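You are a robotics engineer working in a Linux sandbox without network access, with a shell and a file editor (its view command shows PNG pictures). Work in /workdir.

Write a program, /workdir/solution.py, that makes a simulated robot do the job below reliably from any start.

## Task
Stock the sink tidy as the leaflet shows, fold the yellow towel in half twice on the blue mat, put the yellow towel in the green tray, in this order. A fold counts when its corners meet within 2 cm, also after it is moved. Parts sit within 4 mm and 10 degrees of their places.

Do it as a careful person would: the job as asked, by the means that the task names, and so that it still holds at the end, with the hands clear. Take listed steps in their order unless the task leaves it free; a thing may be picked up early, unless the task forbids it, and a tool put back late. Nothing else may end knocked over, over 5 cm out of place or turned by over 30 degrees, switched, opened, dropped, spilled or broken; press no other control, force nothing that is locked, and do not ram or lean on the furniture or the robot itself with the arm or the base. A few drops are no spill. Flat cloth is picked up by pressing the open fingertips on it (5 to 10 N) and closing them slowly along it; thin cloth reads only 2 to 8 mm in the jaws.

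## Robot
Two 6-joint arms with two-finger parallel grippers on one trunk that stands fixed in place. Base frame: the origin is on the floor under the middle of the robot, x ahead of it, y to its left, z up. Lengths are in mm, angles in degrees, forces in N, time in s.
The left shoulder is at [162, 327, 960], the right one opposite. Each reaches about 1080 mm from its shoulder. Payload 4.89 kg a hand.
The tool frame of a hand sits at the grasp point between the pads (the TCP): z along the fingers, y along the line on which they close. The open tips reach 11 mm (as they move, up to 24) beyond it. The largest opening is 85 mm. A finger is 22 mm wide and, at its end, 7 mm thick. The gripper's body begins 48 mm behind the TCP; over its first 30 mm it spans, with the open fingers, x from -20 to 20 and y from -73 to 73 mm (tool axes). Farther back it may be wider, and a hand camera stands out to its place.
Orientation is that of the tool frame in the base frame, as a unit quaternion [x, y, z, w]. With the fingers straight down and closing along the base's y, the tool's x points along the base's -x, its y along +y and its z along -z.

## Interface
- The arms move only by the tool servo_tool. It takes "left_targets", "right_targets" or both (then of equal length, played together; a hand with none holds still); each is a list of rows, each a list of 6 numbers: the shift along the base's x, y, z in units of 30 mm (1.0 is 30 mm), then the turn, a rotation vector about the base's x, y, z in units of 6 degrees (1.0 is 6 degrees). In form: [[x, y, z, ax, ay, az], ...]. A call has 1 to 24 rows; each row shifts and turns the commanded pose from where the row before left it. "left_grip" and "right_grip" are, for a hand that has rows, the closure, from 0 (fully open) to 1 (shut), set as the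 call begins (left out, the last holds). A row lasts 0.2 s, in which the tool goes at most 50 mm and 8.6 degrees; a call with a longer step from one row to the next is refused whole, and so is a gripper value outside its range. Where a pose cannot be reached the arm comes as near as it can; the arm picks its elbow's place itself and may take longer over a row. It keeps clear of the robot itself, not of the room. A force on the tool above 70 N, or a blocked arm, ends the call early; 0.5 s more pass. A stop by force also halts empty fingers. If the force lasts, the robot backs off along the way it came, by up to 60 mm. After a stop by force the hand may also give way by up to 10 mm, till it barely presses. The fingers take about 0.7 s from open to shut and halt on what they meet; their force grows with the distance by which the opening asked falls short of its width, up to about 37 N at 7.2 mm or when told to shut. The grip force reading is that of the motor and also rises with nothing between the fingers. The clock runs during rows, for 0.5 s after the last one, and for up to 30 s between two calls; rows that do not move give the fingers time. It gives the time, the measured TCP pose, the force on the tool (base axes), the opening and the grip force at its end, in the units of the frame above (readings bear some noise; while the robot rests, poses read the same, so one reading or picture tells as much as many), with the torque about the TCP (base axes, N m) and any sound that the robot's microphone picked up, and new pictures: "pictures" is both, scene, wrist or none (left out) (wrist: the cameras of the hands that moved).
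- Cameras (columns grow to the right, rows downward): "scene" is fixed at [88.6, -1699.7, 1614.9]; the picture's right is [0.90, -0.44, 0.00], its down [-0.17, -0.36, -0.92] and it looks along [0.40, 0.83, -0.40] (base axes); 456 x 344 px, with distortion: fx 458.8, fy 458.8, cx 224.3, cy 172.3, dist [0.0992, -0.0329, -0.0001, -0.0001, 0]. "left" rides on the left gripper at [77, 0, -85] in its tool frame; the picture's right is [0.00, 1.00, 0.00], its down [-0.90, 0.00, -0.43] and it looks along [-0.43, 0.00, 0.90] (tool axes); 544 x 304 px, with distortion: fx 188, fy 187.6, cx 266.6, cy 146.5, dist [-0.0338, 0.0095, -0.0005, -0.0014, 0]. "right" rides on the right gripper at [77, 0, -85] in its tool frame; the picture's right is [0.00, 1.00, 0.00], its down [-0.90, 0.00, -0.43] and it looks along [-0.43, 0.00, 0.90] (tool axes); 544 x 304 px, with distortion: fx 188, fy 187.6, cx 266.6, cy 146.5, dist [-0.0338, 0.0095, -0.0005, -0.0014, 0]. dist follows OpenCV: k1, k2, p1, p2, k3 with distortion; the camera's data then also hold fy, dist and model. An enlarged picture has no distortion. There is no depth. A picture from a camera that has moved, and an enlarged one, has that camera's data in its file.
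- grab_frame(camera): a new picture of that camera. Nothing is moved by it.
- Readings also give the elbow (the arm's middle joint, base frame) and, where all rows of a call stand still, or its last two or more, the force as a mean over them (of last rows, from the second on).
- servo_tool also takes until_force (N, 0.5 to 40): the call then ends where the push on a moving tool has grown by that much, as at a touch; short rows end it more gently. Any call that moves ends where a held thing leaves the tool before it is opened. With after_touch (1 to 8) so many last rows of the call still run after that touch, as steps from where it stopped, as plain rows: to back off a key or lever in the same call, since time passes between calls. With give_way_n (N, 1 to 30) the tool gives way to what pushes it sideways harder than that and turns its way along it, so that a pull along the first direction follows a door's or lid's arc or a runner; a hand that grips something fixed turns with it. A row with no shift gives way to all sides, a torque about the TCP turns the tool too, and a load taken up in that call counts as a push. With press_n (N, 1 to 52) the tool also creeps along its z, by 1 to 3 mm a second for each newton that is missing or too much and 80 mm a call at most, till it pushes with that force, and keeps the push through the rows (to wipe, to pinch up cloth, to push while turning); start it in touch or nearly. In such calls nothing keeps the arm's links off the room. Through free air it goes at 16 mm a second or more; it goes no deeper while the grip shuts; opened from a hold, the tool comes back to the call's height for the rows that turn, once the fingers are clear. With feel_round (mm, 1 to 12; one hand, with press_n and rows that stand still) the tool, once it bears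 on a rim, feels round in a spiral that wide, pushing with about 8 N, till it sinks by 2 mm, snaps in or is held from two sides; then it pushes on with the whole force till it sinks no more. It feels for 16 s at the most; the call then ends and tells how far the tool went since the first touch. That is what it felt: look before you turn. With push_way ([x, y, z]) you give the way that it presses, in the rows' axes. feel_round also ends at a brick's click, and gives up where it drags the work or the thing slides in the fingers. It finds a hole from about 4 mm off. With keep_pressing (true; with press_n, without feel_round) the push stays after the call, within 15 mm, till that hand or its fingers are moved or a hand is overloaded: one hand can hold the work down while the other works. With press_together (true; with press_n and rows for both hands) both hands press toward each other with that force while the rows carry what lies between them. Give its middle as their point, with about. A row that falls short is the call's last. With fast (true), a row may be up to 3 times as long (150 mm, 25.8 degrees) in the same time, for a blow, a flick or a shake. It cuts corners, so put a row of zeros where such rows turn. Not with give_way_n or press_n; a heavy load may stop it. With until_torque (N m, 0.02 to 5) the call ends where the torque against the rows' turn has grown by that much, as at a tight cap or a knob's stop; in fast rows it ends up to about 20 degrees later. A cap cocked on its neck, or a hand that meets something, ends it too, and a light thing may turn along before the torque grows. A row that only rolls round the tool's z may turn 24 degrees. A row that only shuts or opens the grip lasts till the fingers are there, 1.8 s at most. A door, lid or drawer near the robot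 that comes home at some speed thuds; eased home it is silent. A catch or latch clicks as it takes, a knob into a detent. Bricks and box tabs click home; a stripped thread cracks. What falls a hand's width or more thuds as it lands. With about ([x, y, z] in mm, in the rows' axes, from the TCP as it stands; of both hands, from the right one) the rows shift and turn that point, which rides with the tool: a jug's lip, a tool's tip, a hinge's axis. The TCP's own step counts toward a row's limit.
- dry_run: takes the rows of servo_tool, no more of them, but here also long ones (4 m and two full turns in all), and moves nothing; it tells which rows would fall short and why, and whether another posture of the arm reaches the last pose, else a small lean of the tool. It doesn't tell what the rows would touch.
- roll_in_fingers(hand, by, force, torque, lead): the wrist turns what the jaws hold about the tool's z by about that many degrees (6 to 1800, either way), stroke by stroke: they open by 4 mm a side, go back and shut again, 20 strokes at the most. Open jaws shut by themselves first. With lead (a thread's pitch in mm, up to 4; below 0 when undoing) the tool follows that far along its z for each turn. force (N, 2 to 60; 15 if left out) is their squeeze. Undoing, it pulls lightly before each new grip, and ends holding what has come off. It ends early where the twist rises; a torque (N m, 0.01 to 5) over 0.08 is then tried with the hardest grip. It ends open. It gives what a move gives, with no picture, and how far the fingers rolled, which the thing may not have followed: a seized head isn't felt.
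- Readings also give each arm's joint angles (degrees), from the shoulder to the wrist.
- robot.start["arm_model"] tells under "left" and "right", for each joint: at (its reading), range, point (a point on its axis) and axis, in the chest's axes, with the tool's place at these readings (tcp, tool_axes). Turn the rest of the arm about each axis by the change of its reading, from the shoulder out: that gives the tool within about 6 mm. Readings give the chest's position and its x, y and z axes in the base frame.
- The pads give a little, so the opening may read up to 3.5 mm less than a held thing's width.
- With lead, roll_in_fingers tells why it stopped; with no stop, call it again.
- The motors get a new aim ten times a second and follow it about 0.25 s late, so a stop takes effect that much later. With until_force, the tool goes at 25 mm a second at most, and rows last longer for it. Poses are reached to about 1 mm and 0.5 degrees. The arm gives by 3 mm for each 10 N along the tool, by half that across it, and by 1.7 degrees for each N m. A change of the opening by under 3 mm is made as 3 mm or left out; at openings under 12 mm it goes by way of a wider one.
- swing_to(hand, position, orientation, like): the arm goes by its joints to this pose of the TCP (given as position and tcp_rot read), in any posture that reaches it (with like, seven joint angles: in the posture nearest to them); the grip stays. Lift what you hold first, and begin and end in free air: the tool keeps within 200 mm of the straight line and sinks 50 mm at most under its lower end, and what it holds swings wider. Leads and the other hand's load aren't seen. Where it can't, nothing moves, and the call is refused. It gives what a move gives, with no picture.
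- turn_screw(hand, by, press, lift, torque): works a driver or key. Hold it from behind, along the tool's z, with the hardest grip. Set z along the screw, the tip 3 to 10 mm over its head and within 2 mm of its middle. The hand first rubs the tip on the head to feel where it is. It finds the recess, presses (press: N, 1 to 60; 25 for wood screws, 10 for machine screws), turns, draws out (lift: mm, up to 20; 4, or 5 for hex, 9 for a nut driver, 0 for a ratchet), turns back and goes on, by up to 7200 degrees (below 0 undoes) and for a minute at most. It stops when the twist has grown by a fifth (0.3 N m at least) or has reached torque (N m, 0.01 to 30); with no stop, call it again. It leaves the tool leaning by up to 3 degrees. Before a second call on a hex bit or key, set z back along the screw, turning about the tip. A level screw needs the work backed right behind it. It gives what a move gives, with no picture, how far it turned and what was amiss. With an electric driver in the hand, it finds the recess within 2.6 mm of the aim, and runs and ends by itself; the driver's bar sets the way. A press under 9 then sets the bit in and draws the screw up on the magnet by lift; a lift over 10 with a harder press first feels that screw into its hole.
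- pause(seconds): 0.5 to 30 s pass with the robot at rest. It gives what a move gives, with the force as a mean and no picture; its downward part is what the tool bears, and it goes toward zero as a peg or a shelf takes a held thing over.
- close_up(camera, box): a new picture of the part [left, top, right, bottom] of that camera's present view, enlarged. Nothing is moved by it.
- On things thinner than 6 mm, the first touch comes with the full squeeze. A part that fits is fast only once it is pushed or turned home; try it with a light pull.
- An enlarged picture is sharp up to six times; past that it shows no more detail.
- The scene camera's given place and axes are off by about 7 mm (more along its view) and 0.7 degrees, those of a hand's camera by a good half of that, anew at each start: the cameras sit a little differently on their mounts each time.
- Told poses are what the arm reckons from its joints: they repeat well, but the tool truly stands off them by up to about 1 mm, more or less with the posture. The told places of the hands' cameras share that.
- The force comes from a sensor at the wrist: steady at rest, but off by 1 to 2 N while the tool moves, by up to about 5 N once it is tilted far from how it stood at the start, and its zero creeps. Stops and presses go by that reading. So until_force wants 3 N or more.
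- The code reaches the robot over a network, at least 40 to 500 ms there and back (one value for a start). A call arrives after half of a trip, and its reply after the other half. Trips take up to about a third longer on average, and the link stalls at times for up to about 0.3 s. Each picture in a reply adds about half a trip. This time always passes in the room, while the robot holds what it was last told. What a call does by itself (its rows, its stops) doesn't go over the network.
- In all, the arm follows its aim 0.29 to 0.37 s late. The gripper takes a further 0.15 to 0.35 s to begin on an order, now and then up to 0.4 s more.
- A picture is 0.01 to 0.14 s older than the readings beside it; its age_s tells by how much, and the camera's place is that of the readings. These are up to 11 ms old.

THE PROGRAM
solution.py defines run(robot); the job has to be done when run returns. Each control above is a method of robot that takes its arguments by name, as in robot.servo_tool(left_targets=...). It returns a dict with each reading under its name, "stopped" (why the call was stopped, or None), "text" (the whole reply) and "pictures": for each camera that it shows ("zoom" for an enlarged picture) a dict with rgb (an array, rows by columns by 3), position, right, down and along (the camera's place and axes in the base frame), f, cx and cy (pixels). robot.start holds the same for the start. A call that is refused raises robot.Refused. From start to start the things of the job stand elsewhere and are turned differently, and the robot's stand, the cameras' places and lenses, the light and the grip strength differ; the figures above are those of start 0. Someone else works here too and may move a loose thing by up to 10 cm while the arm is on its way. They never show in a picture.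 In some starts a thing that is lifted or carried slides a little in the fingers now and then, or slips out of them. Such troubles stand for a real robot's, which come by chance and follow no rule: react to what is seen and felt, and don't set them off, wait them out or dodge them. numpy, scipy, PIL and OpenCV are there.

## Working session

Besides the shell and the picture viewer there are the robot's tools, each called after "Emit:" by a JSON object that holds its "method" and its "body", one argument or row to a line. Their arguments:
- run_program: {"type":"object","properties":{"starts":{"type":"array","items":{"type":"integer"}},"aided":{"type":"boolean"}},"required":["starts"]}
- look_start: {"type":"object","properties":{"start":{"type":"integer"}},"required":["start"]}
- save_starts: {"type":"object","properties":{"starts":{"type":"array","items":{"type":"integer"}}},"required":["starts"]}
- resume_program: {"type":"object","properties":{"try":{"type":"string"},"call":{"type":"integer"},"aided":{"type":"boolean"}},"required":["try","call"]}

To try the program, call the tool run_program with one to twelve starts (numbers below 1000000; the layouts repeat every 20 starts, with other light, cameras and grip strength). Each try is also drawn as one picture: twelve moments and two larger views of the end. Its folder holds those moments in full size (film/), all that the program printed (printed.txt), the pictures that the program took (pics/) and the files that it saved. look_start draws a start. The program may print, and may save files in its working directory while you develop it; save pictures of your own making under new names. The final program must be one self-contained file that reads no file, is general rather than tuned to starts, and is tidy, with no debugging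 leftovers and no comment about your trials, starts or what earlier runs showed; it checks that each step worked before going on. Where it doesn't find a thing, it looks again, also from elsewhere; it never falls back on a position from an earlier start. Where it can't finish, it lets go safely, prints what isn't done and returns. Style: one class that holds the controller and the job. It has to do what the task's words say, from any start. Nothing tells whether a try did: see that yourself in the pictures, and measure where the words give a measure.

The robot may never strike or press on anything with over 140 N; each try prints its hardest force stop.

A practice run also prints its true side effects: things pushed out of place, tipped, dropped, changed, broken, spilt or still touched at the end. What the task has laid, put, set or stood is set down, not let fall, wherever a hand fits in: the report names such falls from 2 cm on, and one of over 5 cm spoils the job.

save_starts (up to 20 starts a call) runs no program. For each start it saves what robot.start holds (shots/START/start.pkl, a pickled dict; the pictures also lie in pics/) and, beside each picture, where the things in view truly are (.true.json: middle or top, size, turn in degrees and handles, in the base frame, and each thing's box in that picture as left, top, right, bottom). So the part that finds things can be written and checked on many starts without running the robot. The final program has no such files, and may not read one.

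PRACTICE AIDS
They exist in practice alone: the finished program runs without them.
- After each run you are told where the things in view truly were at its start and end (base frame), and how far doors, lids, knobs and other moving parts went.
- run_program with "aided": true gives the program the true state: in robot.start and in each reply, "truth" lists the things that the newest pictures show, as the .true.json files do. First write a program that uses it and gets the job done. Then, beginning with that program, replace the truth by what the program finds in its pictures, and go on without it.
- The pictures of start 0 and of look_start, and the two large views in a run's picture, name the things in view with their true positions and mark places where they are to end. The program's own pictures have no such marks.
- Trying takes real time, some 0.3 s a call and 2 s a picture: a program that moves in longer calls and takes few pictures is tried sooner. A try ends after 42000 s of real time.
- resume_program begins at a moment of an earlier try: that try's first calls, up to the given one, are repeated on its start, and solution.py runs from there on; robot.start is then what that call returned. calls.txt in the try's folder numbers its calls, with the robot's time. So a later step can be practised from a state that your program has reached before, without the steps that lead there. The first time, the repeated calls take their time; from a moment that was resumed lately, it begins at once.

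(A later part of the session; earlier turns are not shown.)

```bash
cd /workdir; cat src/cloth.py
```

```text
import itertools
from sight import *

WIDTH, LENGTH = 290.0, 392.0
GATHERED = 24.0
DEPTH = 232.0
# Ways to pinch up cloth, stage by stage: the opening, and how far the hand rolls onto its outer finger.
CORNER = ((36, 2.5), (20, 4), (0, 8))
HEM = ((36, 5.5), (21, 8), (0, 14))
STACK = ((56, 5), (32, 8), (0, 12))


class Cloth:
    @staticmethod
    def grid(middle, half, z):
        x, y = np.meshgrid(*(np.arange(-half, half + 1.0) + value for value in middle))
        return np.dstack([x, y, 0 * x + z])

    def top_view(self, picture, middle, half, z=TABLE + 2):
        """The mat about a spot as seen from above, a pixel a millimetre: how surely each point shows the towel,
        shows the bare table, and shows one of the towel's white lines."""
        grid = self.grid(middle, half, z)
        pixels = self.project(picture, grid)
        rgb = self.sample(picture["rgb"].astype(np.float32), pixels)
        red, green, blue = cv2.split(rgb * self.gains[picture["hand"]] + 6)
        clear = self.sample(picture["clear"], pixels) > 0.99
        warmth = (red - blue) / (red + blue)
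        yellow = (green > 1.42 * blue) & (red - green < 0.72 * (green - blue)) & (red > 0.9 * green)
        yellow &= (grid[..., :2] - self.origin) @ self.back > 2
        yellow = cv2.morphologyEx(yellow.astype(np.uint8), cv2.MORPH_OPEN, np.ones((3, 3)))
        near = cv2.morphologyEx(yellow, cv2.MORPH_CLOSE, cv2.getStructuringElement(cv2.MORPH_ELLIPSE, (21, 21))) > 0
        towel = clear & ((yellow > 0) | near & ((warmth > 0.02) | (rgb.min(-1) > 235)))
        full = cv2.dilate(warmth * yellow, np.ones((13, 13)))
        stripe = np.clip(2.5 * (1 - warmth / np.maximum(full, 0.1)) - 0.5, 0, 1) * towel
        return np.dstack([towel, clear & ~towel, stripe]).astype(np.float32)

    def find_corners(self, picture, middle, half):
        """The towel's corners that lie flat and free on the table, best first, as (score, [x, y, first, second]):
        the towel lies anticlockwise from the first edge's bearing to the second's. A true corner is sharp and
        shows a plain square within two white lines."""
        layers = self.top_view(picture, middle, half)
        towel, bare, stripe = cv2.split(cv2.GaussianBlur(layers, (0, 0), 1.0))
        share = cv2.filter2D(layers[..., 0], -1, cv2.getStructuringElement(cv2.MORPH_ELLIPSE, (37, 37)) / 1030)
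        run = np.arange(3.0, 32, 2)
        square = np.stack(np.meshgrid(run[1:9], run[1:9]), -1).reshape(-1, 2)

        def mean(layer, points, places):
            places = np.atleast_2d(places)
            edges = self.heading(places[:, 2:]).transpose(1, 2, 0)
            return self.sample(layer, places[:, None, :2] + np.asarray(points) @ edges).mean(1)

        def beside(off):
            return np.c_[run, off + 0 * run], np.c_[off + 0 * run, run]

        found = []
        grid = np.stack(np.meshgrid(*[np.linspace(-1, 1, 5)] * 4), -1).reshape(-1, 4) * [1, 1, 2.5, 2.5]
        for contour in cv2.findContours(layers[..., 0].astype(np.uint8), cv2.RETR_EXTERNAL, cv2.CHAIN_APPROX_NONE)[0]:
            rim = contour[:, 0]
            shares = share[rim[:, 1], rim[:, 0]]
            lowest = np.min([np.roll(shares, k) for k in range(-8, 9)], 0)
            for k in np.flatnonzero((shares == lowest) & (shares < 0.4) & (len(rim) > 150)):
                inward = self.bearing(rim[(k + 20) % len(rim)] + rim[k - 20] - 2.0 * rim[k])
                place = np.r_[rim[k], inward - 43, inward + 43]
                for span in (5, 2.5, 1.2, 0.6):
                    tries = place + span * grid
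                    fits = mean(towel, np.vstack(beside(1.5)), tries) + mean(bare, np.vstack(beside(-1.5)), tries) - 1
                    fits -= np.maximum(np.abs(tries[:, 3] - tries[:, 2] - 86) - 6, 0) / 80
                    place = tries[np.argmax(fits)]
                lines = np.max([[mean(stripe, line, place)[0] for line in beside(off)] for off in range(24, 37)], 0)
                faults = 3 * mean(stripe, square, place) + 1.5 - mean(bare, np.vstack(beside(-8)), place)
                faults -= mean(towel, [(2, 2), (1.5, 4), (4, 1.5)], place) / 2
                found.append((fits.max() + lines.mean() / 2 + lines.min() / 2 - faults[0], place + [*(middle - half), 0, 0]))
        found.sort(key=lambda corner: -corner[0])
        return [(score, place) for k, (score, place) in enumerate(found)
                if all(np.linalg.norm((place - better)[:2]) > 10 for _, better in found[:k])]

    def look_down(self, hand, middle, reach):
        return self.look(hand, self.ring(TABLE, reach) + [*middle, 0])

    def find_outline(self, hand, middle, reach, z=TABLE + 2):
        """The points of the towel's outline about a spot, as a hand's camera shows it."""
        towel = self.top_view(self.look_down(hand, middle, reach), middle, reach, z)[..., 0]
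        contours = cv2.findContours(towel.astype(np.uint8), cv2.RETR_EXTERNAL, cv2.CHAIN_APPROX_NONE)[0]
        if not contours:
            raise Trouble("the towel is not where it was")
        return max(contours, key=cv2.contourArea)[:, 0] + middle - reach

    def find_tip(self, hand, near, way, reach=40):
        """The tip of the towel, within reach of a spot, that points along `way` and sticks out farthest, and the
        bearing from it into the cloth. None if there is no such tip."""
        rim = self.find_outline(hand, near, reach + 35)
        first, second = (np.degrees(np.arctan2(*(np.roll(rim, step, 0) - rim).T[::-1])) for step in (22, -22))
        angle = (second - first) % 360
        inward = first + angle / 2
        sharp = (angle < 122) & (angle == np.min([np.roll(angle, k) for k in range(-10, 11)], 0)) & (len(rim) > 90)
        sharp &= (np.linalg.norm(rim - near, axis=1) < reach) & (self.unit(way) @ self.heading(inward) < -0.5)
        if not sharp.any():
            return None
        k = np.argmax(np.where(sharp, rim @ way, -np.inf))
        close = np.roll(rim, 8 - k, 0)[:17]
        return close[np.argmin(close @ self.heading(inward[k]))], inward[k]

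    def look_over(self, hand, middle, height):
        self.park(OTHER[hand])
        self.view(hand, middle, height, self.near_turn(self.bearing(self.aside), 0, 180))

    def find_tray(self, hand):
        """Sights the green tray from above."""
        middle = self.blocks["green tray"][0]
        self.look_over(hand, middle, 280)
        picture = self.look(hand)
        filled = self.tint(picture, ["green", "moss"])
        green = np.min([self.sample(filled, self.project(picture, self.grid(middle, 300, TABLE + z))) for z in (10, 28)], 0)
        box = self.patch(green > 0.5, self.grid(middle, 300, 0), 20000)
        if box is None:
            raise Trouble("the green tray was not found")
        self.blocks["green tray"] = (*box, TABLE + 28)

    @staticmethod
    def near_turn(angle, near, period=360):
        return near + (angle - near + period / 2) % period - period / 2

    def spot(self, depth, across=0.0):
        """A point of the mat: so far behind its front edge, and so far to the left of the free lane's middle."""
        return self.origin + depth * self.back + (self.lane + across) * self.aside

    def find_lane(self):
        """Chooses the strip of the mat to work on: clear of the trays, and near both arms."""
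        self.lane, lanes = 0.0, np.arange(-330, 331, 5.0)
        strip = np.array([[*self.spot(depth, across), 0] for depth in range(0, 301, 25) for across in np.linspace(-145, 145, 7)])
        strips = strip + lanes[:, None, None] * np.r_[self.aside, 0]
        away = np.linalg.norm(strips.mean(1)[:, :2] - (600, -80), axis=1)
        self.lane = lanes[np.argmin(away / 5 - np.minimum(self.distance(strips).min(1), 30))]

    def over(self, depth, across, height, yaw, lean=(0.0, 0.0)):
        return self.pose(self.spot(depth, across), TABLE + height, yaw, lean), None

    def pinch_poses(self, grips, stages, flip):
        """The poses at which pinches begin, pitched as far as it takes to keep their last stage in reach."""
        opening, rolls = stages[0][0], stages[-1][1] - stages[0][1]
        wishes = {hand: (self.pose(point + inward * opening / 2, TABLE + 1, yaw, inward * stages[-1][1]), self.heading(yaw))
                  for hand, (point, inward, yaw) in grips.items()}
        poses = self.fit(wishes, opening, flip)
        for hand, q in poses.items():
            pitch = q[4:] @ wishes[hand][1]
            q += np.r_[wishes[hand][1] * np.clip(pitch / 1.5, -8, 8), 11 * abs(np.sin(np.radians(pitch))), 0, -rolls * grips[hand][1]]
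        return poses

    def pinch(self, grips, stages):
        """Pinches up cloth for {hand: (where the outer finger sets down, the way to the inner one, yaw)}. At an edge
        the outer finger pushes the layers up against the inner one. Returns whether each hand holds cloth."""
        poses = self.pinch_poses(grips, stages, False)
        opening, roll = stages[0]
        for hand in sorted(poses, key=lambda hand: np.linalg.norm((self.where(hand) - poses[hand])[:2])):
            self.travel(hand, poses[hand] + [0, 0, 50, 0, 0, 0], opening, TABLE + 80)
        free = {hand: self.state[hand + "_ft_force"][2] for hand in grips}
        self.must(self.move({hand: [q + [0, 0, 16, 0, 0, 0], q + [0, 0, 8, 0, 0, 0], q] for hand, q in poses.items()}, step=18))
        for _ in range(3):
            self.servo(press_n=6, **{hand + "_targets": STILL * 3 for hand in grips})
            if all(self.state[hand + "_ft_force"][2] - free[hand] > 3.3 for hand in grips):
                break
        for gap, lean in stages[1:]:
            count = max(2, int((opening - gap) / 4)) if lean else 2
            shift = (opening - gap) / 2 * (gap > 0) - TIP * np.radians(lean - roll)
            order = {}
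            for hand, (_, (x, y), _) in grips.items():
                row = np.r_[np.array([x, y, 0]) * shift / 30, np.array([y, -x, 0]) * (lean - roll) / 6] / count
                order.update({hand + "_targets": [row.tolist()] * count, hand + "_grip": 1 - gap / 85})
            self.servo(press_n=6, **order)
            opening, roll = gap, lean
        self.move({hand: [self.where(hand) + [0, 0, 4, 0, 0, 0]] for hand in grips}, gap=0, rest=2)
        return self.holds(grips)

    def holds(self, hands):
        return all(self.state[hand + "_finger_gap"] > 0.6 for hand in hands)

    def let_go(self, hands, opening=32, way=(0, 0)):
        self.jaws(hands, opening, rows=2)
        now = {hand: self.where(hand) for hand in hands}
        self.move({hand: [q + [*np.multiply(way, 5), 28, 0, 0, 0], self.options(hand, q + [*np.multiply(way, 15), 90, 0, 0, 0])[0][0]]
                   for hand, q in now.items()}, step=22)

    def hover(self, grips, stages, flip=False):
        """Brings the hands above their grips, to look from close by. Returns their yaws."""
        opening = stages[0][0]
        poses = self.fit({hand: (q + [0, 0, 80, 0, 0, 0], None) for hand, q in self.pinch_poses(grips, stages, flip).items()}, opening)
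        for hand in sorted(poses, key=lambda hand: np.linalg.norm((self.where(hand) - poses[hand])[:2])):
            self.travel(hand, poses[hand], opening)
        return {hand: q[3] for hand, q in poses.items()}

    def glide(self, poses, way, path, **options):
        """Moves the hands together through places (ahead along `way`, up) counted from these poses."""
        self.must(self.follow([{hand: (q + [*way * ahead, up, 0, 0, 0], None) for hand, q in poses.items()} for ahead, up in path], **options))
        if not self.holds(poses):
            raise Trouble("the towel slipped out of the fingers")

    def azimuth(self, hand, point):
        """The yaw at which the wrist is in the middle of its range."""
        return self.bearing(point[:2] - [60, 420 * SIDE[hand]]) + 8 * SIDE[hand]

    def take_first(self, hand, final):
        """Pinches the best corner of the lying towel, so that the edge in the jaws' line points to the mat's front
        once the hand's yaw is `final`."""
        def grip(corner):
            inward = self.heading((corner[2] + corner[3]) / 2 + 45)
            yaw = self.near_turn(final + corner[3] - self.bearing(-self.back), self.azimuth(hand, corner))
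            return {hand: (corner[:2] + 12 * self.heading(corner[2]) - 4 * inward, inward, yaw)}

        middle = self.spot(200)
        self.look_over(hand, middle, 300)
        self.calibrate(hand)
        for score, corner in self.find_corners(self.look_down(hand, middle, 280), middle, 290)[:3]:
            if abs(grip(corner)[hand][2] - self.azimuth(hand, corner)) > 165:
                continue
            self.hover(grip(corner), CORNER)
            for again, place in self.find_corners(self.look_down(hand, corner[:2], 75), corner[:2], 90):
                if again > score - 0.6 and np.linalg.norm(place[:2] - corner[:2]) < 30 and abs(self.near_turn(place[2] - corner[2], 0)) < 35:
                    if self.pinch(grip(place), CORNER):
                        return
                    self.let_go([hand], 36)
                    break
        raise Trouble("no corner of the towel could be taken")

    def take_tip(self, hand):
        """Pinches the tip that sticks out to the right of the trailing towel. Returns the yaw that turns its long
        edge towards the back, or None."""
        def grip(point, inward):
            turn = self.near_turn(self.bearing(self.back) + 35 - inward, 0)
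            yaw = self.near_turn(inward + 90, self.azimuth(hand, point) - turn / 2, 180)
            return {hand: (point - 3 * self.heading(inward), self.heading(inward), yaw)}, yaw + turn

        tip = self.find_tip(hand, self.spot(112, -70), -self.aside - self.back / 5, 82)
        if tip is None:
            return None
        self.hover(grip(*tip)[0], CORNER)
        tip = self.find_tip(hand, tip[0], -self.heading(tip[1]), 25)
        if tip is not None and self.pinch(grip(*tip)[0], CORNER):
            return grip(*tip)[1]
        self.let_go([hand], 36)

    def take_second(self, far, near, final):
        """Trails the towel from its held corner, turned differently each time, till the other corner of the long
        edge lies free. Takes that, and pulls the edge taut. Returns the span and the yaw of the second hand."""
        watch = self.near_turn(self.bearing(self.aside), 0, 180)
        aside = self.over(-90, 220, 260, watch)
        away = -20 * SIDE[far] * np.array([0.0, 1.0]) * abs(self.back[0])
        self.follow([{far: (self.where(far) + [0, 0, 80, 0, 0, 0], None)}])
        for turn in (130, 155, 105, 170, 130, 90):
            yaw = final - turn
            self.follow([{far: self.over(170, 0, 380, (yaw + self.where(far)[3]) / 2), near: aside},
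                         {far: self.over(55, 0, 495, yaw), near: aside}], rest=4)
            if not self.holds([far]):
                raise Trouble("the towel slipped out of the fingers")
            self.follow([{far: self.over(depth, 0, height, yaw), near: aside} for depth, height in ((55, 440), (90, 395), (165, 320))]
                        + [{far: self.over(275, 0, 230, yaw, away), near: self.over(60, -20, 200, watch)}], step=34, rest=1)
            second = self.take_tip(near)
            if second is not None:
                span = self.stretch({far: final, near: second}, far)
                if 300 < span < 382:
                    return span, second
                self.jaws([near], 36, rows=2)
        raise Trouble("the second corner of the towel was not found")

    def stretch(self, yaws, far):
        """Lifts the edge between the hands and parts them till it is taut. Returns how far apart they are."""
        near = OTHER[far]
        self.follow([{far: (self.where(far), None), near: (self.where(near) + [0, 0, 50, 0, 0, 0], None)},
                     {far: (self.where(far), None), near: self.over(DEPTH - 250, 0, 200, yaws[near])},
                     {far: self.over(DEPTH, 0, 330, yaws[far]), near: self.over(DEPTH - 300, 0, 330, yaws[near])}], step=36, rest=2)
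        self.move({near: [self.where(near) - [*self.back * 92, 0, 0, 0, 0]]}, step=4.4, until_force=4)
        return np.linalg.norm((self.where(far) - self.where(near))[:2]) * self.holds(HANDS)

    def lay(self, ends, way, length):
        """Lays down cloth that hangs so far from the hands: they move along `way` to their poses `ends`, so that it
        trails flat behind them."""
        start = -length - 16
        self.glide(ends, way, [(start, length + 55)], step=30, rest=2)
        self.glide(ends, way, [(start, length + 25), (start + 3, length + 8), (start + 0.2 * length, 0.93 * length + 2),
                               (start + 0.62 * length, 0.58 * length + 3), (-11, 26), (0, 12)], step=12 + length / 14)

    def spread_out(self):
        """Lays the towel flat with its long edges towards the back; its near end hangs over the table's edge."""
        far = "left" if self.back[1] > 0.5 else "right"
        near = OTHER[far]
        final = self.near_turn(self.bearing(self.aside), 85 - 20 * SIDE[far], 180)
        self.take_first(far, final)
        span, second = self.take_second(far, near, final)
        self.lay({far: self.over(DEPTH, 12 - WIDTH / 2, 0, final)[0], near: self.over(DEPTH - span + 8, 12 - WIDTH / 2, 0, second)[0]},
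                 -self.aside, WIDTH - 10)
        self.let_go(HANDS, way=self.back)

    @staticmethod
    def left_of(way):
        return np.array([-way[1], way[0]])

    def sight_ends(self, ends, way):
        """Has each hand's camera find its end {hand: point} of an edge that faces `way`. None if one is missing."""
        middle = sum(ends.values()) / 2
        tips = {hand: self.find_tip(hand, point, way + self.unit(point - middle)) for hand, point in ends.items()}
        return None if None in tips.values() else {hand: tip[0] for hand, tip in tips.items()}

    def facing(self, ends, way):
        """The middle of an edge, its length, and the way that it faces."""
        across = self.left_of(self.unit(ends["left"] - ends["right"]))
        return sum(ends.values()) / 2, np.linalg.norm(ends["left"] - ends["right"]), across * np.sign(across @ way)

    def take_edge(self, way, width, stages):
        """Pinches both ends of the towel's edge that faces `way`: square to the edge, or aslant at a crease."""
        def grip(hand, ends, near):
            middle, _, out = self.facing(ends, way)
            along = self.unit(middle - ends[hand])
            crease = along @ self.back > 0.7
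            inward = self.unit(crease * along - out)
            return ends[hand] - 4 * inward + 13 * (1 - crease) * along, inward, self.near_turn(self.bearing(inward) + 90, near, 180)

        self.look_over("right", self.spot(160), 260)
        rim = self.find_outline("right", self.spot(160), 240)
        tips = [rim[np.argmax(rim @ (way + side * self.left_of(way)))] for side in (1, -1)]
        ends = dict(zip(HANDS, sorted(tips, key=lambda point: point @ [1, -1])))
        if abs(self.facing(ends, way)[1] - width) > 28:
            raise Trouble("the towel does not lie flat")
        yaws = self.hover({hand: grip(hand, ends, 0) for hand in HANDS}, stages, flip=True)
        ends = self.sight_ends(ends, way)
        if not ends or not self.pinch({hand: grip(hand, ends, yaws[hand]) for hand in HANDS}, stages):
            raise Trouble("the towel's edge was not gripped at both ends")

    def fold(self, way, length, end, drag):
        """Lifts the edge that the hands hold, trails the opposite one down at `end`, lays half the towel out from
        there against `way`, and brings the held edge back onto the other."""
        now = {hand: self.where(hand) for hand in HANDS}
        middle, span, out = self.facing({hand: q[:2] for hand, q in now.items()}, way)
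        sides = {hand: np.sign((q[:2] - middle) @ self.left_of(out)) for hand, q in now.items()}

        def abreast(middle, way):
            turn = self.near_turn(self.bearing(way) - self.bearing(out), 0)
            return {hand: self.pose(middle + sides[hand] * self.left_of(way) * (span / 2 + 1), TABLE, q[3] + turn,
                                    self.heading(q[3] + turn) * (q[4:] @ self.heading(q[3]))) for hand, q in now.items()}

        hang, poses = length - GATHERED, abreast(end, way)
        self.glide(abreast(middle, out), way, [(0, 60)], step=16)
        for _ in range(3):
            self.glide(poses, way, [(drag, hang + 30)], step=30, rest=3)
            self.glide(poses, way, [(drag - 4, hang + 3), (drag - 45, hang - 20), (-0.2 * length, hang - 35)]
                       + [(-ahead * length, up * length) for ahead, up in ((0.53, 0.51), (0.52, 0.46), (0.32, 0.28), (0.19, 0.15))], step=22, rest=1)
            ends = self.sight_ends({hand: q[:2] + 13 * sides[hand] * self.left_of(way) for hand, q in poses.items()}, way)
            if ends and self.facing(ends, way)[1] > span + 10:
                break
            self.glide(poses, way, [(-0.2 * length, length / 2)], step=30)
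        else:
            raise Trouble("the towel's lower half did not lie flat")
        middle, _, faces = self.facing(ends, way)
        self.glide(abreast(middle, faces), faces, [(-GATHERED - 16, 32), (-GATHERED, 12)], step=12, rest=1)
        self.let_go(HANDS, way=faces)

    def plan_carry(self):
        """The hand that carries the towel, the bearing of the folded towel's diagonal in the tray, and where the
        hand lets go."""
        middle, angle = self.blocks["green tray"][:2]
        plans = []
        for hand, turn, skew, shift in itertools.product(HANDS, (0, 180), (0, -8, 8), (0, -12, 12)):
            diagonal = self.near_turn(angle, self.bearing(-self.back), 180) - 36.5 + turn + skew
            poses = [self.pose(middle + self.heading(diagonal) * (ahead + shift), TABLE + z, self.near_turn(diagonal - 90, 0, 180))
                     for ahead, z in ((115, 230), (-100, 45))]
            cost = sum(self.options(hand, q)[1][0] for q in poses) + turn / 12 + 2 * abs(skew) + abs(shift)
            plans.append((cost, hand, diagonal, tuple(poses[1][:2])))
        return min(plans)[1:]

    def put_in_tray(self):
        """Pinches the four corners together and lays the hanging towel into the green tray."""
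        self.find_tray(self.plan_carry()[0])
        hand, diagonal, end = self.plan_carry()
        self.look_over(hand, self.spot(130), 220)
        rim = self.find_outline(hand, self.spot(130), 200)
        inward = self.unit(3 * self.aside - 4 * self.back)
        corner = rim[np.argmin(rim @ inward)]
        turn = self.near_turn(diagonal - self.bearing(inward), 0)
        yaw = self.near_turn(self.bearing(inward) - 90, self.azimuth(hand, corner) - turn / 2, 180)
        self.hover({hand: (corner - 3 * inward, inward, yaw)}, STACK)
        tip = self.find_tip(hand, corner, -inward)
        if tip is None or not self.pinch({hand: (tip[0] - 3 * inward, inward, yaw)}, STACK):
            raise Trouble("the towel's corners were not gripped")
        self.glide({hand: self.pose(self.where(hand), TABLE, yaw)}, inward, [(10, 55), (45, 150), (110, 275)], step=26)
        self.blocks["green tray"] = (*self.blocks["green tray"][:3], FOOT)
        self.lay({hand: self.pose(end, FOOT + 4, yaw + turn)}, -self.heading(diagonal), 205)
        self.let_go([hand], way=-self.heading(diagonal))
        self.look_over(hand, self.blocks["green tray"][0], 250)
        self.find_outline(hand, self.blocks["green tray"][0], 200, FOOT + 4)

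    def fold_towel(self):
        self.find_lane()
        self.spread_out()
        self.take_edge(self.back, WIDTH, CORNER)
        self.fold(self.back, LENGTH, self.spot(222), 60)
        self.take_edge(-self.aside, LENGTH / 2, HEM)
        self.fold(-self.aside, WIDTH, self.spot(125, -65), 30)
        self.put_in_tray()
```

```bash
cd /workdir; cat src/motion.py; cat dev5.py dev6.py dev7.py
```

```text
import numpy as np
from scipy.spatial.transform import Rotation as Rot

HANDS = ("left", "right")
SIDE = {"left": 1, "right": -1}
OTHER = {"left": "right", "right": "left"}
TABLE = 740.0
TIP = 24.0
DOWN = Rot.from_quat([0, 1, 0, 0])
STILL = [[0.0] * 6]
UP = np.array([0.0, 0.0, 1.0])


class Trouble(Exception):
    """A step did not go as planned."""


class Motion:
    # A pose is [x, y, z, yaw, lean x, lean y]: the place of the shut fingertips, the turn of the hand about
    # the vertical, and the angles by which the fingers point away from straight down.

    @staticmethod
    def heading(angle):
        return np.array([np.cos(np.radians(angle)), np.sin(np.radians(angle))])

    @staticmethod
    def bearing(v):
        return float(np.degrees(np.arctan2(v[1], v[0])))

    @staticmethod
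    def unit(v):
        return np.asarray(v, float) / np.linalg.norm(v)

    @staticmethod
    def pose(xy, z, yaw=0.0, lean=(0.0, 0.0)):
        return np.array([xy[0], xy[1], z, yaw, lean[0], lean[1]], float)

    @staticmethod
    def rotation(q):
        q = np.asarray(q)
        zero = np.zeros_like(q[..., 3])
        lean = Rot.from_rotvec(np.stack([q[..., 5], -q[..., 4], zero], -1), degrees=True)
        return lean * Rot.from_rotvec(np.stack([zero, zero, q[..., 3]], -1), degrees=True) * DOWN

    def where(self, hand):
        rot = Rot.from_quat(self.state[hand + "_tcp_rot"])
        z = rot.apply(UP)
        lean = z[:2] / max(1e-9, np.hypot(*z[:2])) * np.degrees(np.arccos(np.clip(-z[2], -1, 1)))
        yaw = (self.rotation([0, 0, 0, 0, *lean]) * DOWN.inv()).inv() * rot * DOWN.inv()
        joints = self.state[hand + "_joint angles"]
        rough = (joints[6] - joints[0]) * SIDE[hand]
        yaw = rough + (yaw.as_rotvec(degrees=True)[2] - rough + 180) % 360 - 180
        return np.r_[self.state[hand + "_position"] + TIP * z, yaw, lean]

    def arm(self, hand, poses, gap):
        """Balls (centres, radii) that cover the arm at each pose, and how far it is from full stretch."""
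        poses = np.atleast_2d(poses)
        axes = self.rotation(poses).as_matrix()
        z, side = axes[:, :, 2], SIDE[hand]
        tcp = poses[:, :3] - TIP * z
        base = np.array([60.0, 420.0 * side, 960.0])
        wrist = tcp - 242 * z
        reach = np.maximum(np.hypot(*(wrist - base)[:, :2].T), 140)
        turn = np.arctan2(*(wrist - base)[:, 1::-1].T) + side * np.arcsin(134 / reach)
        ahead = np.c_[np.cos(turn), np.sin(turn), 0 * turn]
        across = np.cross(UP, ahead)
        inward = -side * across
        link = np.cross(z, across)
        link /= np.linalg.norm(link, axis=1)[:, None]
        joint = wrist - 100 * link - 134 * inward
        span = np.linalg.norm(joint - base, axis=1)
        along = (joint - base) / span[:, None]
        short = np.clip(span, 60, 816)
        part = (425 ** 2 - 392 ** 2 + short ** 2) / (2 * short)
        elbow = base + along * part[:, None] + np.cross(along, across) * np.sqrt(np.maximum(425 ** 2 - part ** 2, 0))[:, None]
        half = gap / 2
        body = [(0, s * y, back, r) for s in (1, -1) for y, back, r in
                ((half + 5, 5, 12), (half + 9, -20, 14), (half * 0.55 + 28, -52, 21), (32, -80, 21))]
        body += [(0, 0, -85, 34), (0, 0, -120, 40), (0, 0, -160, 42), (0, 0, -200, 42), (0, 0, -242, 44),
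                 (0, 0, -265, 42), (77, 0, -95, 27), (50, 0, -115, 22)]
        body = np.array(body, float)
        balls = [tcp[:, None] + np.einsum("nij,kj->nki", axes, body[:, :3])]
        radii = list(body[:, 3])
        for start, end, count, radius in ((wrist - 120 * link, wrist - 40 * link, 3, 43),
                                          (joint - 15 * inward, joint + 90 * inward, 3, 43),
                                          (joint, elbow, 9, 44), (elbow, elbow + 140 * inward, 3, 62),
                                          (elbow + 138 * inward, base + 138 * inward, 7, 56)):
            balls.append(start[:, None] + (end - start)[:, None] * np.linspace(0, 1, count)[:, None])
            radii += [radius] * count
        twist = np.abs(poses[:, 3] - np.degrees(turn))
        return np.concatenate(balls, 1), np.array(radii), np.minimum(817 - span, 3 * (175 - twist))

    def room(self, hand, poses, gap):
        """The least distance, at each pose, of the arm from the room's things, and from the end of its reach."""
        balls, radii, slack = self.arm(hand, poses, gap)
        balls, radii = balls[:, :-10], radii[:-10]
        free = (balls[:, :, 2] - radii - TABLE)[:, [2, 3, *range(6, len(radii))]].min(1)
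        return np.minimum(free, (self.distance(balls) - radii).min(1)), slack

    def distance(self, points):
        """How far points are from the things on the table."""
        least = np.full(points.shape[:-1], 999.0)
        for centre, angle, size, top in self.blocks.values():
            c, s = self.heading(angle)
            d = points[..., :2] - centre
            out = np.stack([np.abs(d @ [c, s]) - size[0] / 2, np.abs(d @ [-s, c]) - size[1] / 2, points[..., 2] - top], -1)
            least = np.minimum(least, np.linalg.norm(np.maximum(out, 0), axis=-1) + np.minimum(out.max(-1), 0))
        return least

    def apart(self, left, right, gap):
        """The least distance between the arms for each pair of poses."""
        a, radii, _ = self.arm("left", left, gap)
        b = self.arm("right", right, gap)[0]
        square = (a * a).sum(-1)[:, :, None] + (b * b).sum(-1)[:, None] - 2 * a @ b.transpose(0, 2, 1)
        return (np.sqrt(np.maximum(square, 0)) - radii[:, None] - radii).min((1, 2))

    def servo(self, **order):
        reply = self.robot.servo_tool(**order)
        self.state.update(reply)
        return reply

    def spread(self, ways, step, turn=8.2):
        """The poses, row by row, that lead the hands through their waypoints together."""
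        rows = {hand: [self.where(hand)] for hand in ways}
        for goals in zip(*ways.values()):
            count = 1.0
            for hand, goal in zip(ways, goals):
                fine = np.linspace(rows[hand][-1], goal, 9)
                rots = self.rotation(fine)
                shifts = np.linalg.norm(np.diff(fine[:, :3] - TIP * rots.apply(UP), axis=0), axis=1)
                angles = np.degrees((rots[1:] * rots[:-1].inv()).magnitude())
                count = max(count, 8 * shifts.max() / step, 8 * angles.max() / turn)
            count = int(np.ceil(count))
            for hand, goal in zip(ways, goals):
                rows[hand] += list(np.linspace(rows[hand][-1], goal, count + 1)[1:])
        return {hand: np.array(poses) for hand, poses in rows.items()}

    def move(self, ways, step=46, gap=None, rest=0, **options):
        """Leads each hand through its waypoints. Returns why the move was stopped, or None."""
        rows = {}
        for hand, poses in self.spread(ways, step).items():
            rots = self.rotation(poses)
            shifts = np.diff(poses[:, :3] - TIP * rots.apply(UP), axis=0) / 30
            turns = (rots[1:] * rots[:-1].inv()).as_rotvec(degrees=True) / 6
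            rows[hand] = np.c_[shifts, turns].tolist() + STILL * rest
        total = len(rows[hand])
        size = int(np.ceil(total / np.ceil(total / 24)))
        for first in range(0, total, size):
            order = {hand + "_targets": rows[hand][first:first + size] for hand in ways}
            if gap is not None:
                order.update({hand + "_grip": max(0.0, 1 - gap / 85) for hand in ways})
            stopped = self.servo(**order, **options)["stopped"]
            if stopped:
                return stopped
        if max(np.linalg.norm((self.where(hand) - ways[hand][-1])[:3]) for hand in ways) > 15:
            return "fell short"
        return None

    def options(self, hand, q, way=None, gap=0.0, flip=False):
        """The best poses, with their costs, that lean a pose along `way` or turn it by half turns till it is in
        reach and clear."""
        outward = self.unit(q[:2] - [60, 420 * SIDE[hand]])
        way = outward if way is None else way
        lean, turn = (a.ravel() for a in np.meshgrid(np.arange(-36.0, 64, 4), np.arange(-360, 361, 180) if flip else 0))
        poses = q + np.c_[np.zeros((len(lean), 3)), turn, np.outer(lean, way)]
        free, slack = self.room(hand, poses, gap)
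        cost = np.abs(lean) + 4 * np.maximum(0, 22 - slack) + 4 * np.maximum(0, 14 - free)
        cost += flip * (np.abs(poses[:, 3]) + np.abs(poses[:, 3] - self.where(hand)[3])) / 30
        poses[:, :2] -= np.outer(np.clip(6 - slack, 0, 40), outward)
        best = np.argsort(cost)[:12 + 12 * flip]
        return poses[best], cost[best]

    def fit(self, wishes, gap=0.0, flip=False):
        """For {hand: (pose, way to lean)}: the best poses that also keep the arms apart."""
        (left, first), (right, second) = (self.options(hand, *wishes[hand], gap, flip) if hand in wishes else
                                          (self.where(hand)[None], np.zeros(1)) for hand in HANDS)
        i, j = np.indices((len(left), len(right))).reshape(2, -1)
        k = np.argmin(first[i] + second[j] + 2 * np.maximum(0, [[15], [40]] - self.apart(left[i], right[j], gap)).sum(0))
        return {hand: q for hand, q in zip(HANDS, (left[i[k]], right[j[k]])) if hand in wishes}

    def follow(self, wishes, **options):
        """Moves through a list of wishes as fit takes them."""
        steps = [self.fit(wish, options.get("gap") or 0.0) for wish in wishes]
        return self.move({hand: [step[hand] for step in steps] for hand in steps[0]}, **options)

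    def travel(self, hand, goal, gap, least=0.0):
        """Takes an empty hand to a pose: over the things on the table, clear of the other arm and no lower than `least`."""
        now, other = self.where(hand), self.where(OTHER[hand])
        home = self.unit([60, 420 * SIDE[hand]] - (now + goal)[:2] / 2)
        bow = np.outer([0, 0.8, 1, 0.8, 0], [*home, 0, 0, 0, 0])
        plans = []
        for rise, wide in sorted(np.ndindex(10, 3), key=sum):
            z = max(least, min(now[2], goal[2])) + 35 * rise
            for ends in ([max(z, now[2]), max(z, goal[2])], [z, z]):
                over = np.linspace(np.r_[now[:2], ends[0], now[3:]], np.r_[goal[:2], ends[1], goal[3:]], 5) + 90 * wide * bow
                over = [q if slack > 8 else self.options(hand, q, None, gap)[0][0] for q, slack in zip(over, self.arm(hand, over, gap)[2])]
                way = np.array([now, *over, goal])
                poses = np.linspace(way[:-1], way[1:], 4, axis=1).reshape(-1, 6)
                free, slack = self.room(hand, poses[4:-4], gap)
                pair = (poses, other[None]) if hand == "left" else (other[None], poses)
                fault = max(0, 12 - free.min()) + max(0, 10 - self.apart(*pair, gap)[1:-1].min()) + max(0, 2 - slack.min())
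                plans.append((40 * fault + np.linalg.norm(np.diff(way[:, :3], axis=0), axis=1).sum(), way))
            if min(cost for cost, _ in plans) < np.abs(goal - now)[:3].sum() + 70 * (rise + wide):
                break
        way = min(plans, key=lambda plan: plan[0])[1]
        bends = np.abs(np.diff(way, 2, axis=0)).max(1) > 1e-6
        way = [q for q, before, bend in zip(way[1:], way, [*bends, True]) if bend and np.abs(q - before).max() > 1]
        self.must(self.move({hand: way or [goal]}, gap=gap, rest=1))

    @staticmethod
    def must(stopped):
        if stopped:
            raise Trouble("a move ended early: " + stopped)

    def park(self, hand):
        """Takes an empty hand out of the way."""
        self.travel(hand, self.pose((430, 470 * SIDE[hand]), 1090), self.state[hand + "_finger_gap"])

    def jaws(self, hands, gap, rows=1):
        order = {hand + "_targets": STILL * rows for hand in hands}
        self.servo(**order, **{hand + "_grip": max(0.0, 1 - gap / 85) for hand in hands})
"""logging harness: uses truth only for printing"""
import sys; sys.path[:0]=['/workdir','/workdir/src']
from tidy import *
import pickle,traceback
I=lambda a: np.round(a).astype(int).tolist()
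R1=lambda a: np.round(a,1).tolist()
NM=dict(zip(PARTS,('small dish soap bottle','wooden palm brush','black sink stopper','blue scouring block','pink soap bar')))
class Spy:
    def __init__(s,robot,job): s.r=robot; s.job=job; s.start=robot.start; s.Refused=robot.Refused
    def __getattr__(s,k):
        def f(**a):
            r=getattr(s.r,k)(**a); s.job.calls+=1
            for t in r.get('truth') or []: s.job.T[t['name']]=t
            if r.get('truth') is not None and r.get('pictures'): s.job.truth=r['truth']
            if k=='servo_tool' and (r['stopped'] or 'feel_round' in a or 'sound' in r['text'] or 'reach' in r['text']):
                s.job.say('   !',r['t'],(r['stopped'] or '')[:70],[l[:200] for l in r['text'].split('\n') if not l.startswith(('left_','right_','t:','chest','left joints','right joints','stopped'))][:4])
            return r
        return f
class Log:
    def setup(s,robot):
        s.calls=0; s.T={}; s.k=0; s.truth=None; s.log=open('log.txt','w'); s.robot=Spy(robot,s); s.state=dict(robot.start); s.blocks={}; s.parts={}; s.mounts={h:(np.zeros(4),-1) for h in HANDS}; s.gains={h:np.ones(3,np.float32) for h in HANDS}
    def say(s,*a): print(*a,file=s.log,flush=True)
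    def look(s,hand,points=None,raw=False):
        p=super().look(hand,points,raw); s.k+=1; who=sys._getframe(1).f_code.co_name
        f=sys._getframe(1)
        while who in('close_look','look_down','find_outline','find_tip','sight_ends'): f=f.f_back; who=f.f_code.co_name
        name=f'{s.k:03d}_{who}{hand[0]}'; p['name']=name
        pickle.dump({'pic':p,'state':{k:v for k,v in s.state.items() if k not in('pictures','arm_model')},'truth':s.truth,'me':{k:v for k,v in vars(s).items() if k in('back','aside','origin','blocks','tidy','parts','lane','gains','mounts')}},open(name+'.pkl','wb'))
        s.say(' pic',name,'call',s.calls); return p
    def move(s,ways,step=46,gap=None,**k):
        P=s.spread(ways,step); n=len(next(iter(P.values()))); g=gap if gap is not None else 30
        w=[(h[0],I([x.min() for x in s.room(h,P[h],g)])) for h in P]; ap=s.apart(*[P[h] if h in P else np.repeat(s.where(h)[None],n,0) for h in HANDS],g).min()
        r=super().move(ways,step,gap,**k); e=R1([np.linalg.norm((s.where(h)-ways[h][-1])[:3]) for h in ways])
        s.say('  mv',sys._getframe(1).f_code.co_name,s.state['t'],{h[0]:I(ways[h][-1]) for h in ways},w,'ap',round(ap),'err',e,'gap',[s.state[h+'_finger_gap'] for h in HANDS],(r or '')[:40])
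        return r
    def err(s,name,place,add=0):
        t=s.T.get(name)
        if t is None or place is None: return place if place is None else I(place)
        d=place[:2]-t['centre'][:2]; a=s.heading(s.T['white sink tidy']['yaw']+90) if 'white sink tidy' in s.T else np.array([1,0])
        return R1([d@a,d@[-a[1],a[0]],(place[2]-t['yaw']-90+90)%180-90])
    def find_part(s,picture,name,near,reach,foot=FOOT):
        r=super().find_part(picture,name,near,reach,foot); s.say('   part',name,s.err(NM[name],r),'score',round(float(s.sc),2),round(float(s.ct),2)); return r
    def find_tidy(s,*a):
        r=super().find_tidy(*a); s.say('   tidy',s.err('white sink tidy',r),'score',round(float(s.sc),2),round(float(s.ct),2)); return r
    def see_socket(s,name,picture):
        try: super().see_socket(name,picture)
        finally:
            t=s.T.get('white sink tidy'); a=s.heading(t['yaw']+90); d=s.socket(name)[:2]-t['centre'][:2]
            s.say('   socket',name,R1([d@a-PARTS[name][5],d@[-a[1],a[0]],(s.tidy[2]-t['yaw'])%180-90]),round(float(s.ct),2))
    def search(s,*a):
        r=super().search(*a); s.sc=r[1]; return r
    def survey(s):
        super().survey(); s.say('survey back',np.round(s.back,3),'origin',I(s.origin),{k:(I(v[0]),round(v[1]),I(v[2])) for k,v in s.blocks.items() if isinstance(k,str)},'')
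    def take(s,name,hand):
        r=super().take(name,hand); s.say('TOOK',name,r,s.state[hand+'_finger_gap'],s.state[hand+'_grasp_force']); return r
    def jaws(s,hands,gap,rows=1):
        super().jaws(hands,gap,rows); s.say('  jaws',gap,[(s.state[h+'_finger_gap'],s.state[h+'_grasp_force']) for h in hands])
    def bias(s):
        s.nb=getattr(s,'nb',0)+1; b=3*s.heading(s.nb*100); s.say('BIAS',R1(b)); return np.r_[b,0,0,0,0]
    def seated(s,name,hand):
        r=super().seated(name,hand); t=s.T.get(NM[name]); w=s.T.get('white sink tidy')
        if t and w:
            a=s.heading(w['yaw']+90); d=np.array(t['centre'][:2])-w['centre'][:2]; s.say('SEATED',name,r,R1([d@a-PARTS[name][5],d@[-a[1],a[0]]]),t['foot_top_z'],t['tilt'],'t',s.state['t'])
        return r
    def snap(s,*a):
        r=super().snap(*a); s.ct=r[1]; return r
    def calibrate(s,hand):
        super().calibrate(hand); s.say('   mount',hand,R1(s.mounts[hand][0]),round(float(s.mounts[hand][1]),2),round(float(s.ct),2))
"""cloth logging harness: uses truth only for printing"""
from dev5 import *
from cloth import *
from devlib import index
class CLog(Log):
    C=None
    def wf(s,p):
        p=np.atleast_2d(p); d=p[:,:2]-s.spot(0); return np.c_[d@s.back,d@s.aside,p[:,2:3]-741]
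    def corners(s):
        t=[t for t in s.truth or [] if t['name']=='yellow towel']
        if t: s.C=np.array(t[0]['own_corners']); s.op=t[0]['lies_open']; return s.C
    def peek(s,tag):
        r=s.robot.grab_frame(camera='scene'); s.k+=1; cv2.imwrite(f'{s.k:03d}_{tag}.png',r['pictures']['scene']['rgb'][:,:,::-1]); c=s.corners()
        if c is not None: s.say('PEEK',tag,I(s.wf(c)),s.op)
        return c
    def intool(s,h,c):
        q=s.where(h); return I(s.rotation(q).inv().apply(c-q[:3]))
    def find_corners(s,p,m,half):
        r=super().find_corners(p,m,half); c=s.corners(); o=[]
        for sc,pl in r[:3]:
            if c is None: o.append((round(float(sc),2),)); continue
            d=np.linalg.norm(c[:,:2]-pl[:2],axis=1); i=d.argmin(); o.append((round(float(sc),2),f'c{i}',round(d[i]),int(c[i,2]-741),I(pl[2:]-s.bearing(s.back))))
        s.say('CORN',sys._getframe(1).f_code.co_name,o,'c2',c is not None and I(s.wf(c[2])[0])); return r
    def servo(s,**o):
        r=super().servo(**o)
        if 'press_n' in o: s.say('   press',r['t'],[(round(float(s.where(h)[2]-TABLE),1),r[h+'_finger_gap'],r[h+'_grasp_force'],r[h+'_ft_force'][2]) for h in HANDS if h+'_targets' in o])
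        return r
    def pinch(s,grips,stages):
        r=super().pinch(grips,stages); s.say('PINCH',stages[0],{h[0]:(I(s.wf(s.where(h))[0]),I(s.where(h)[3:]),s.state[h+'_finger_gap']) for h in grips},'t',s.state['t'],'call',s.calls); return r
    def held(s,c,hands): return [(h[0],int(i),s.intool(h,c[i])) for h in hands for i in range(4) if np.linalg.norm(c[i]-s.where(h)[:3])<45]
    def glide(s,poses,way,path,**k):
        super().glide(poses,way,path,**k); who=sys._getframe(1).f_code.co_name
        if who=='fold' and (k.get('rest')==3 or path[-1][1]==12) or who=='lay' and (len(path)>1 or len(poses)==1):
            c=s.peek(who+('_hang' if path[-1][1]>100 else '_down')); s.say('HELD',c is not None and s.held(c,poses),'t',s.state['t'],'call',s.calls)
    def find_tip(s,hand,near,way,reach=40):
        r=super().find_tip(hand,near,way,reach); c=s.corners(); who=sys._getframe(1).f_code.co_name; who=sys._getframe(2).f_code.co_name if who=='sight_ends' else who
        p=near if r is None else r[0]
        s.say('TIP',who,hand[0],r is not None and (I(s.wf(p)[0]),round(s.near_turn(r[1]-s.bearing(s.back),0))),c is not None and [(i,I(s.wf(c[i])[0]-[*s.wf(p)[0],0])) for i in range(4) if np.linalg.norm(c[i,:2]-p)<60 and c[i,2]<785]); return r
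    def stretch(s,yaws,far):
        r=super().stretch(yaws,far); c=s.peek('taut')
        s.say('TAUT',round(r),c is not None and [(int(i),s.intool(h,c[i])) for h in (far,OTHER[far]) for i in [np.linalg.norm(c-s.where(h)[:3],axis=1).argmin()]]); return r
    def find_outline(s,hand,middle,reach,z=TABLE+2):
        o=super().find_outline(hand,middle,reach,z); c=s.corners(); who=sys._getframe(1).f_code.co_name
        if c is not None and who!='find_tip':
            D=lambda i,j: round(np.linalg.norm(c[i]-c[j]))
            s.say('SHEET',who,I(s.wf(c)),s.op,'d12,d03',D(1,2),D(0,3),'spread',max(D(i,j) for i in range(4) for j in range(4)),'t',s.state['t'],'call',s.calls)
        return o
    def find_tray(s,hand):
        b=s.blocks['green tray']; super().find_tray(hand); a=s.blocks['green tray']; t=s.T.get('linen tray')
        s.say('TRAY',[(I(x[0]-t['top'][:2]),round((x[1]-t['yaw'])%180-90,1),I(x[2])) for x in (b,a)] if t else (b,a))
    def find_lane(s):
        super().find_lane(); s.say('LANE',I(s.spot(140)))
"""helpers for resumed cloth experiments"""
from dev6 import *
import glob,re,ast
class Res(CLog):
    def restore(s,robot,run,k=-1):
        s.setup(robot); D=pickle.load(open(sorted(glob.glob(f'/workdir/runs/{run}/[0-9]*.pkl'))[k],'rb')); vars(s).update(D['me'])
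        for h,m in re.findall(r'mount (\w+) (\[.*?\])',open(f'/workdir/runs/{run}/log.txt').read()): s.mounts[h]=(np.array(ast.literal_eval(m)),0.5)
        if not hasattr(s,'lane'): s.lane=(np.array(ast.literal_eval(re.findall(r'LANE (.*)',open(f'/workdir/runs/{run}/log.txt').read())[0]))-s.origin)@s.aside
        s.wait(0.5); s.robot.start=dict(s.state,pictures={h:robot.grab_frame(camera=h)['pictures'][h] for h in HANDS})
    def zoom(s,tag,p,half=120,cam='scene'):
        if cam=='scene':
            if not hasattr(s,'scene'): s.scene=s.robot.grab_frame(camera='scene')['pictures']['scene']
            u=s.project(s.scene,np.array(p,float)); r=half*s.scene['f']/np.linalg.norm(np.array(p)-s.scene['position'])
            z=s.robot.close_up(camera='scene',box=[int(u[0]-r),int(u[1]-r*.75),int(u[0]+r),int(u[1]+r*.75)])['pictures']['zoom']
        else: z=Sight.look(s,cam,s.ring(p[2],half)+[*p[:2],0])
        s.k+=1; cv2.imwrite(f'{s.k:03d}_{tag}.png',z['rgb'][:,:,::-1]); c=s.corners()
        if c is not None: s.say('ZOOM',tag,I(s.wf(c)),s.op,'t',s.state['t'],'call',s.calls); print(tag,I(s.wf(c)),s.state['t'],s.calls)
        return c
    def wait(s,t): s.state.update(s.robot.pause(seconds=t))
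```

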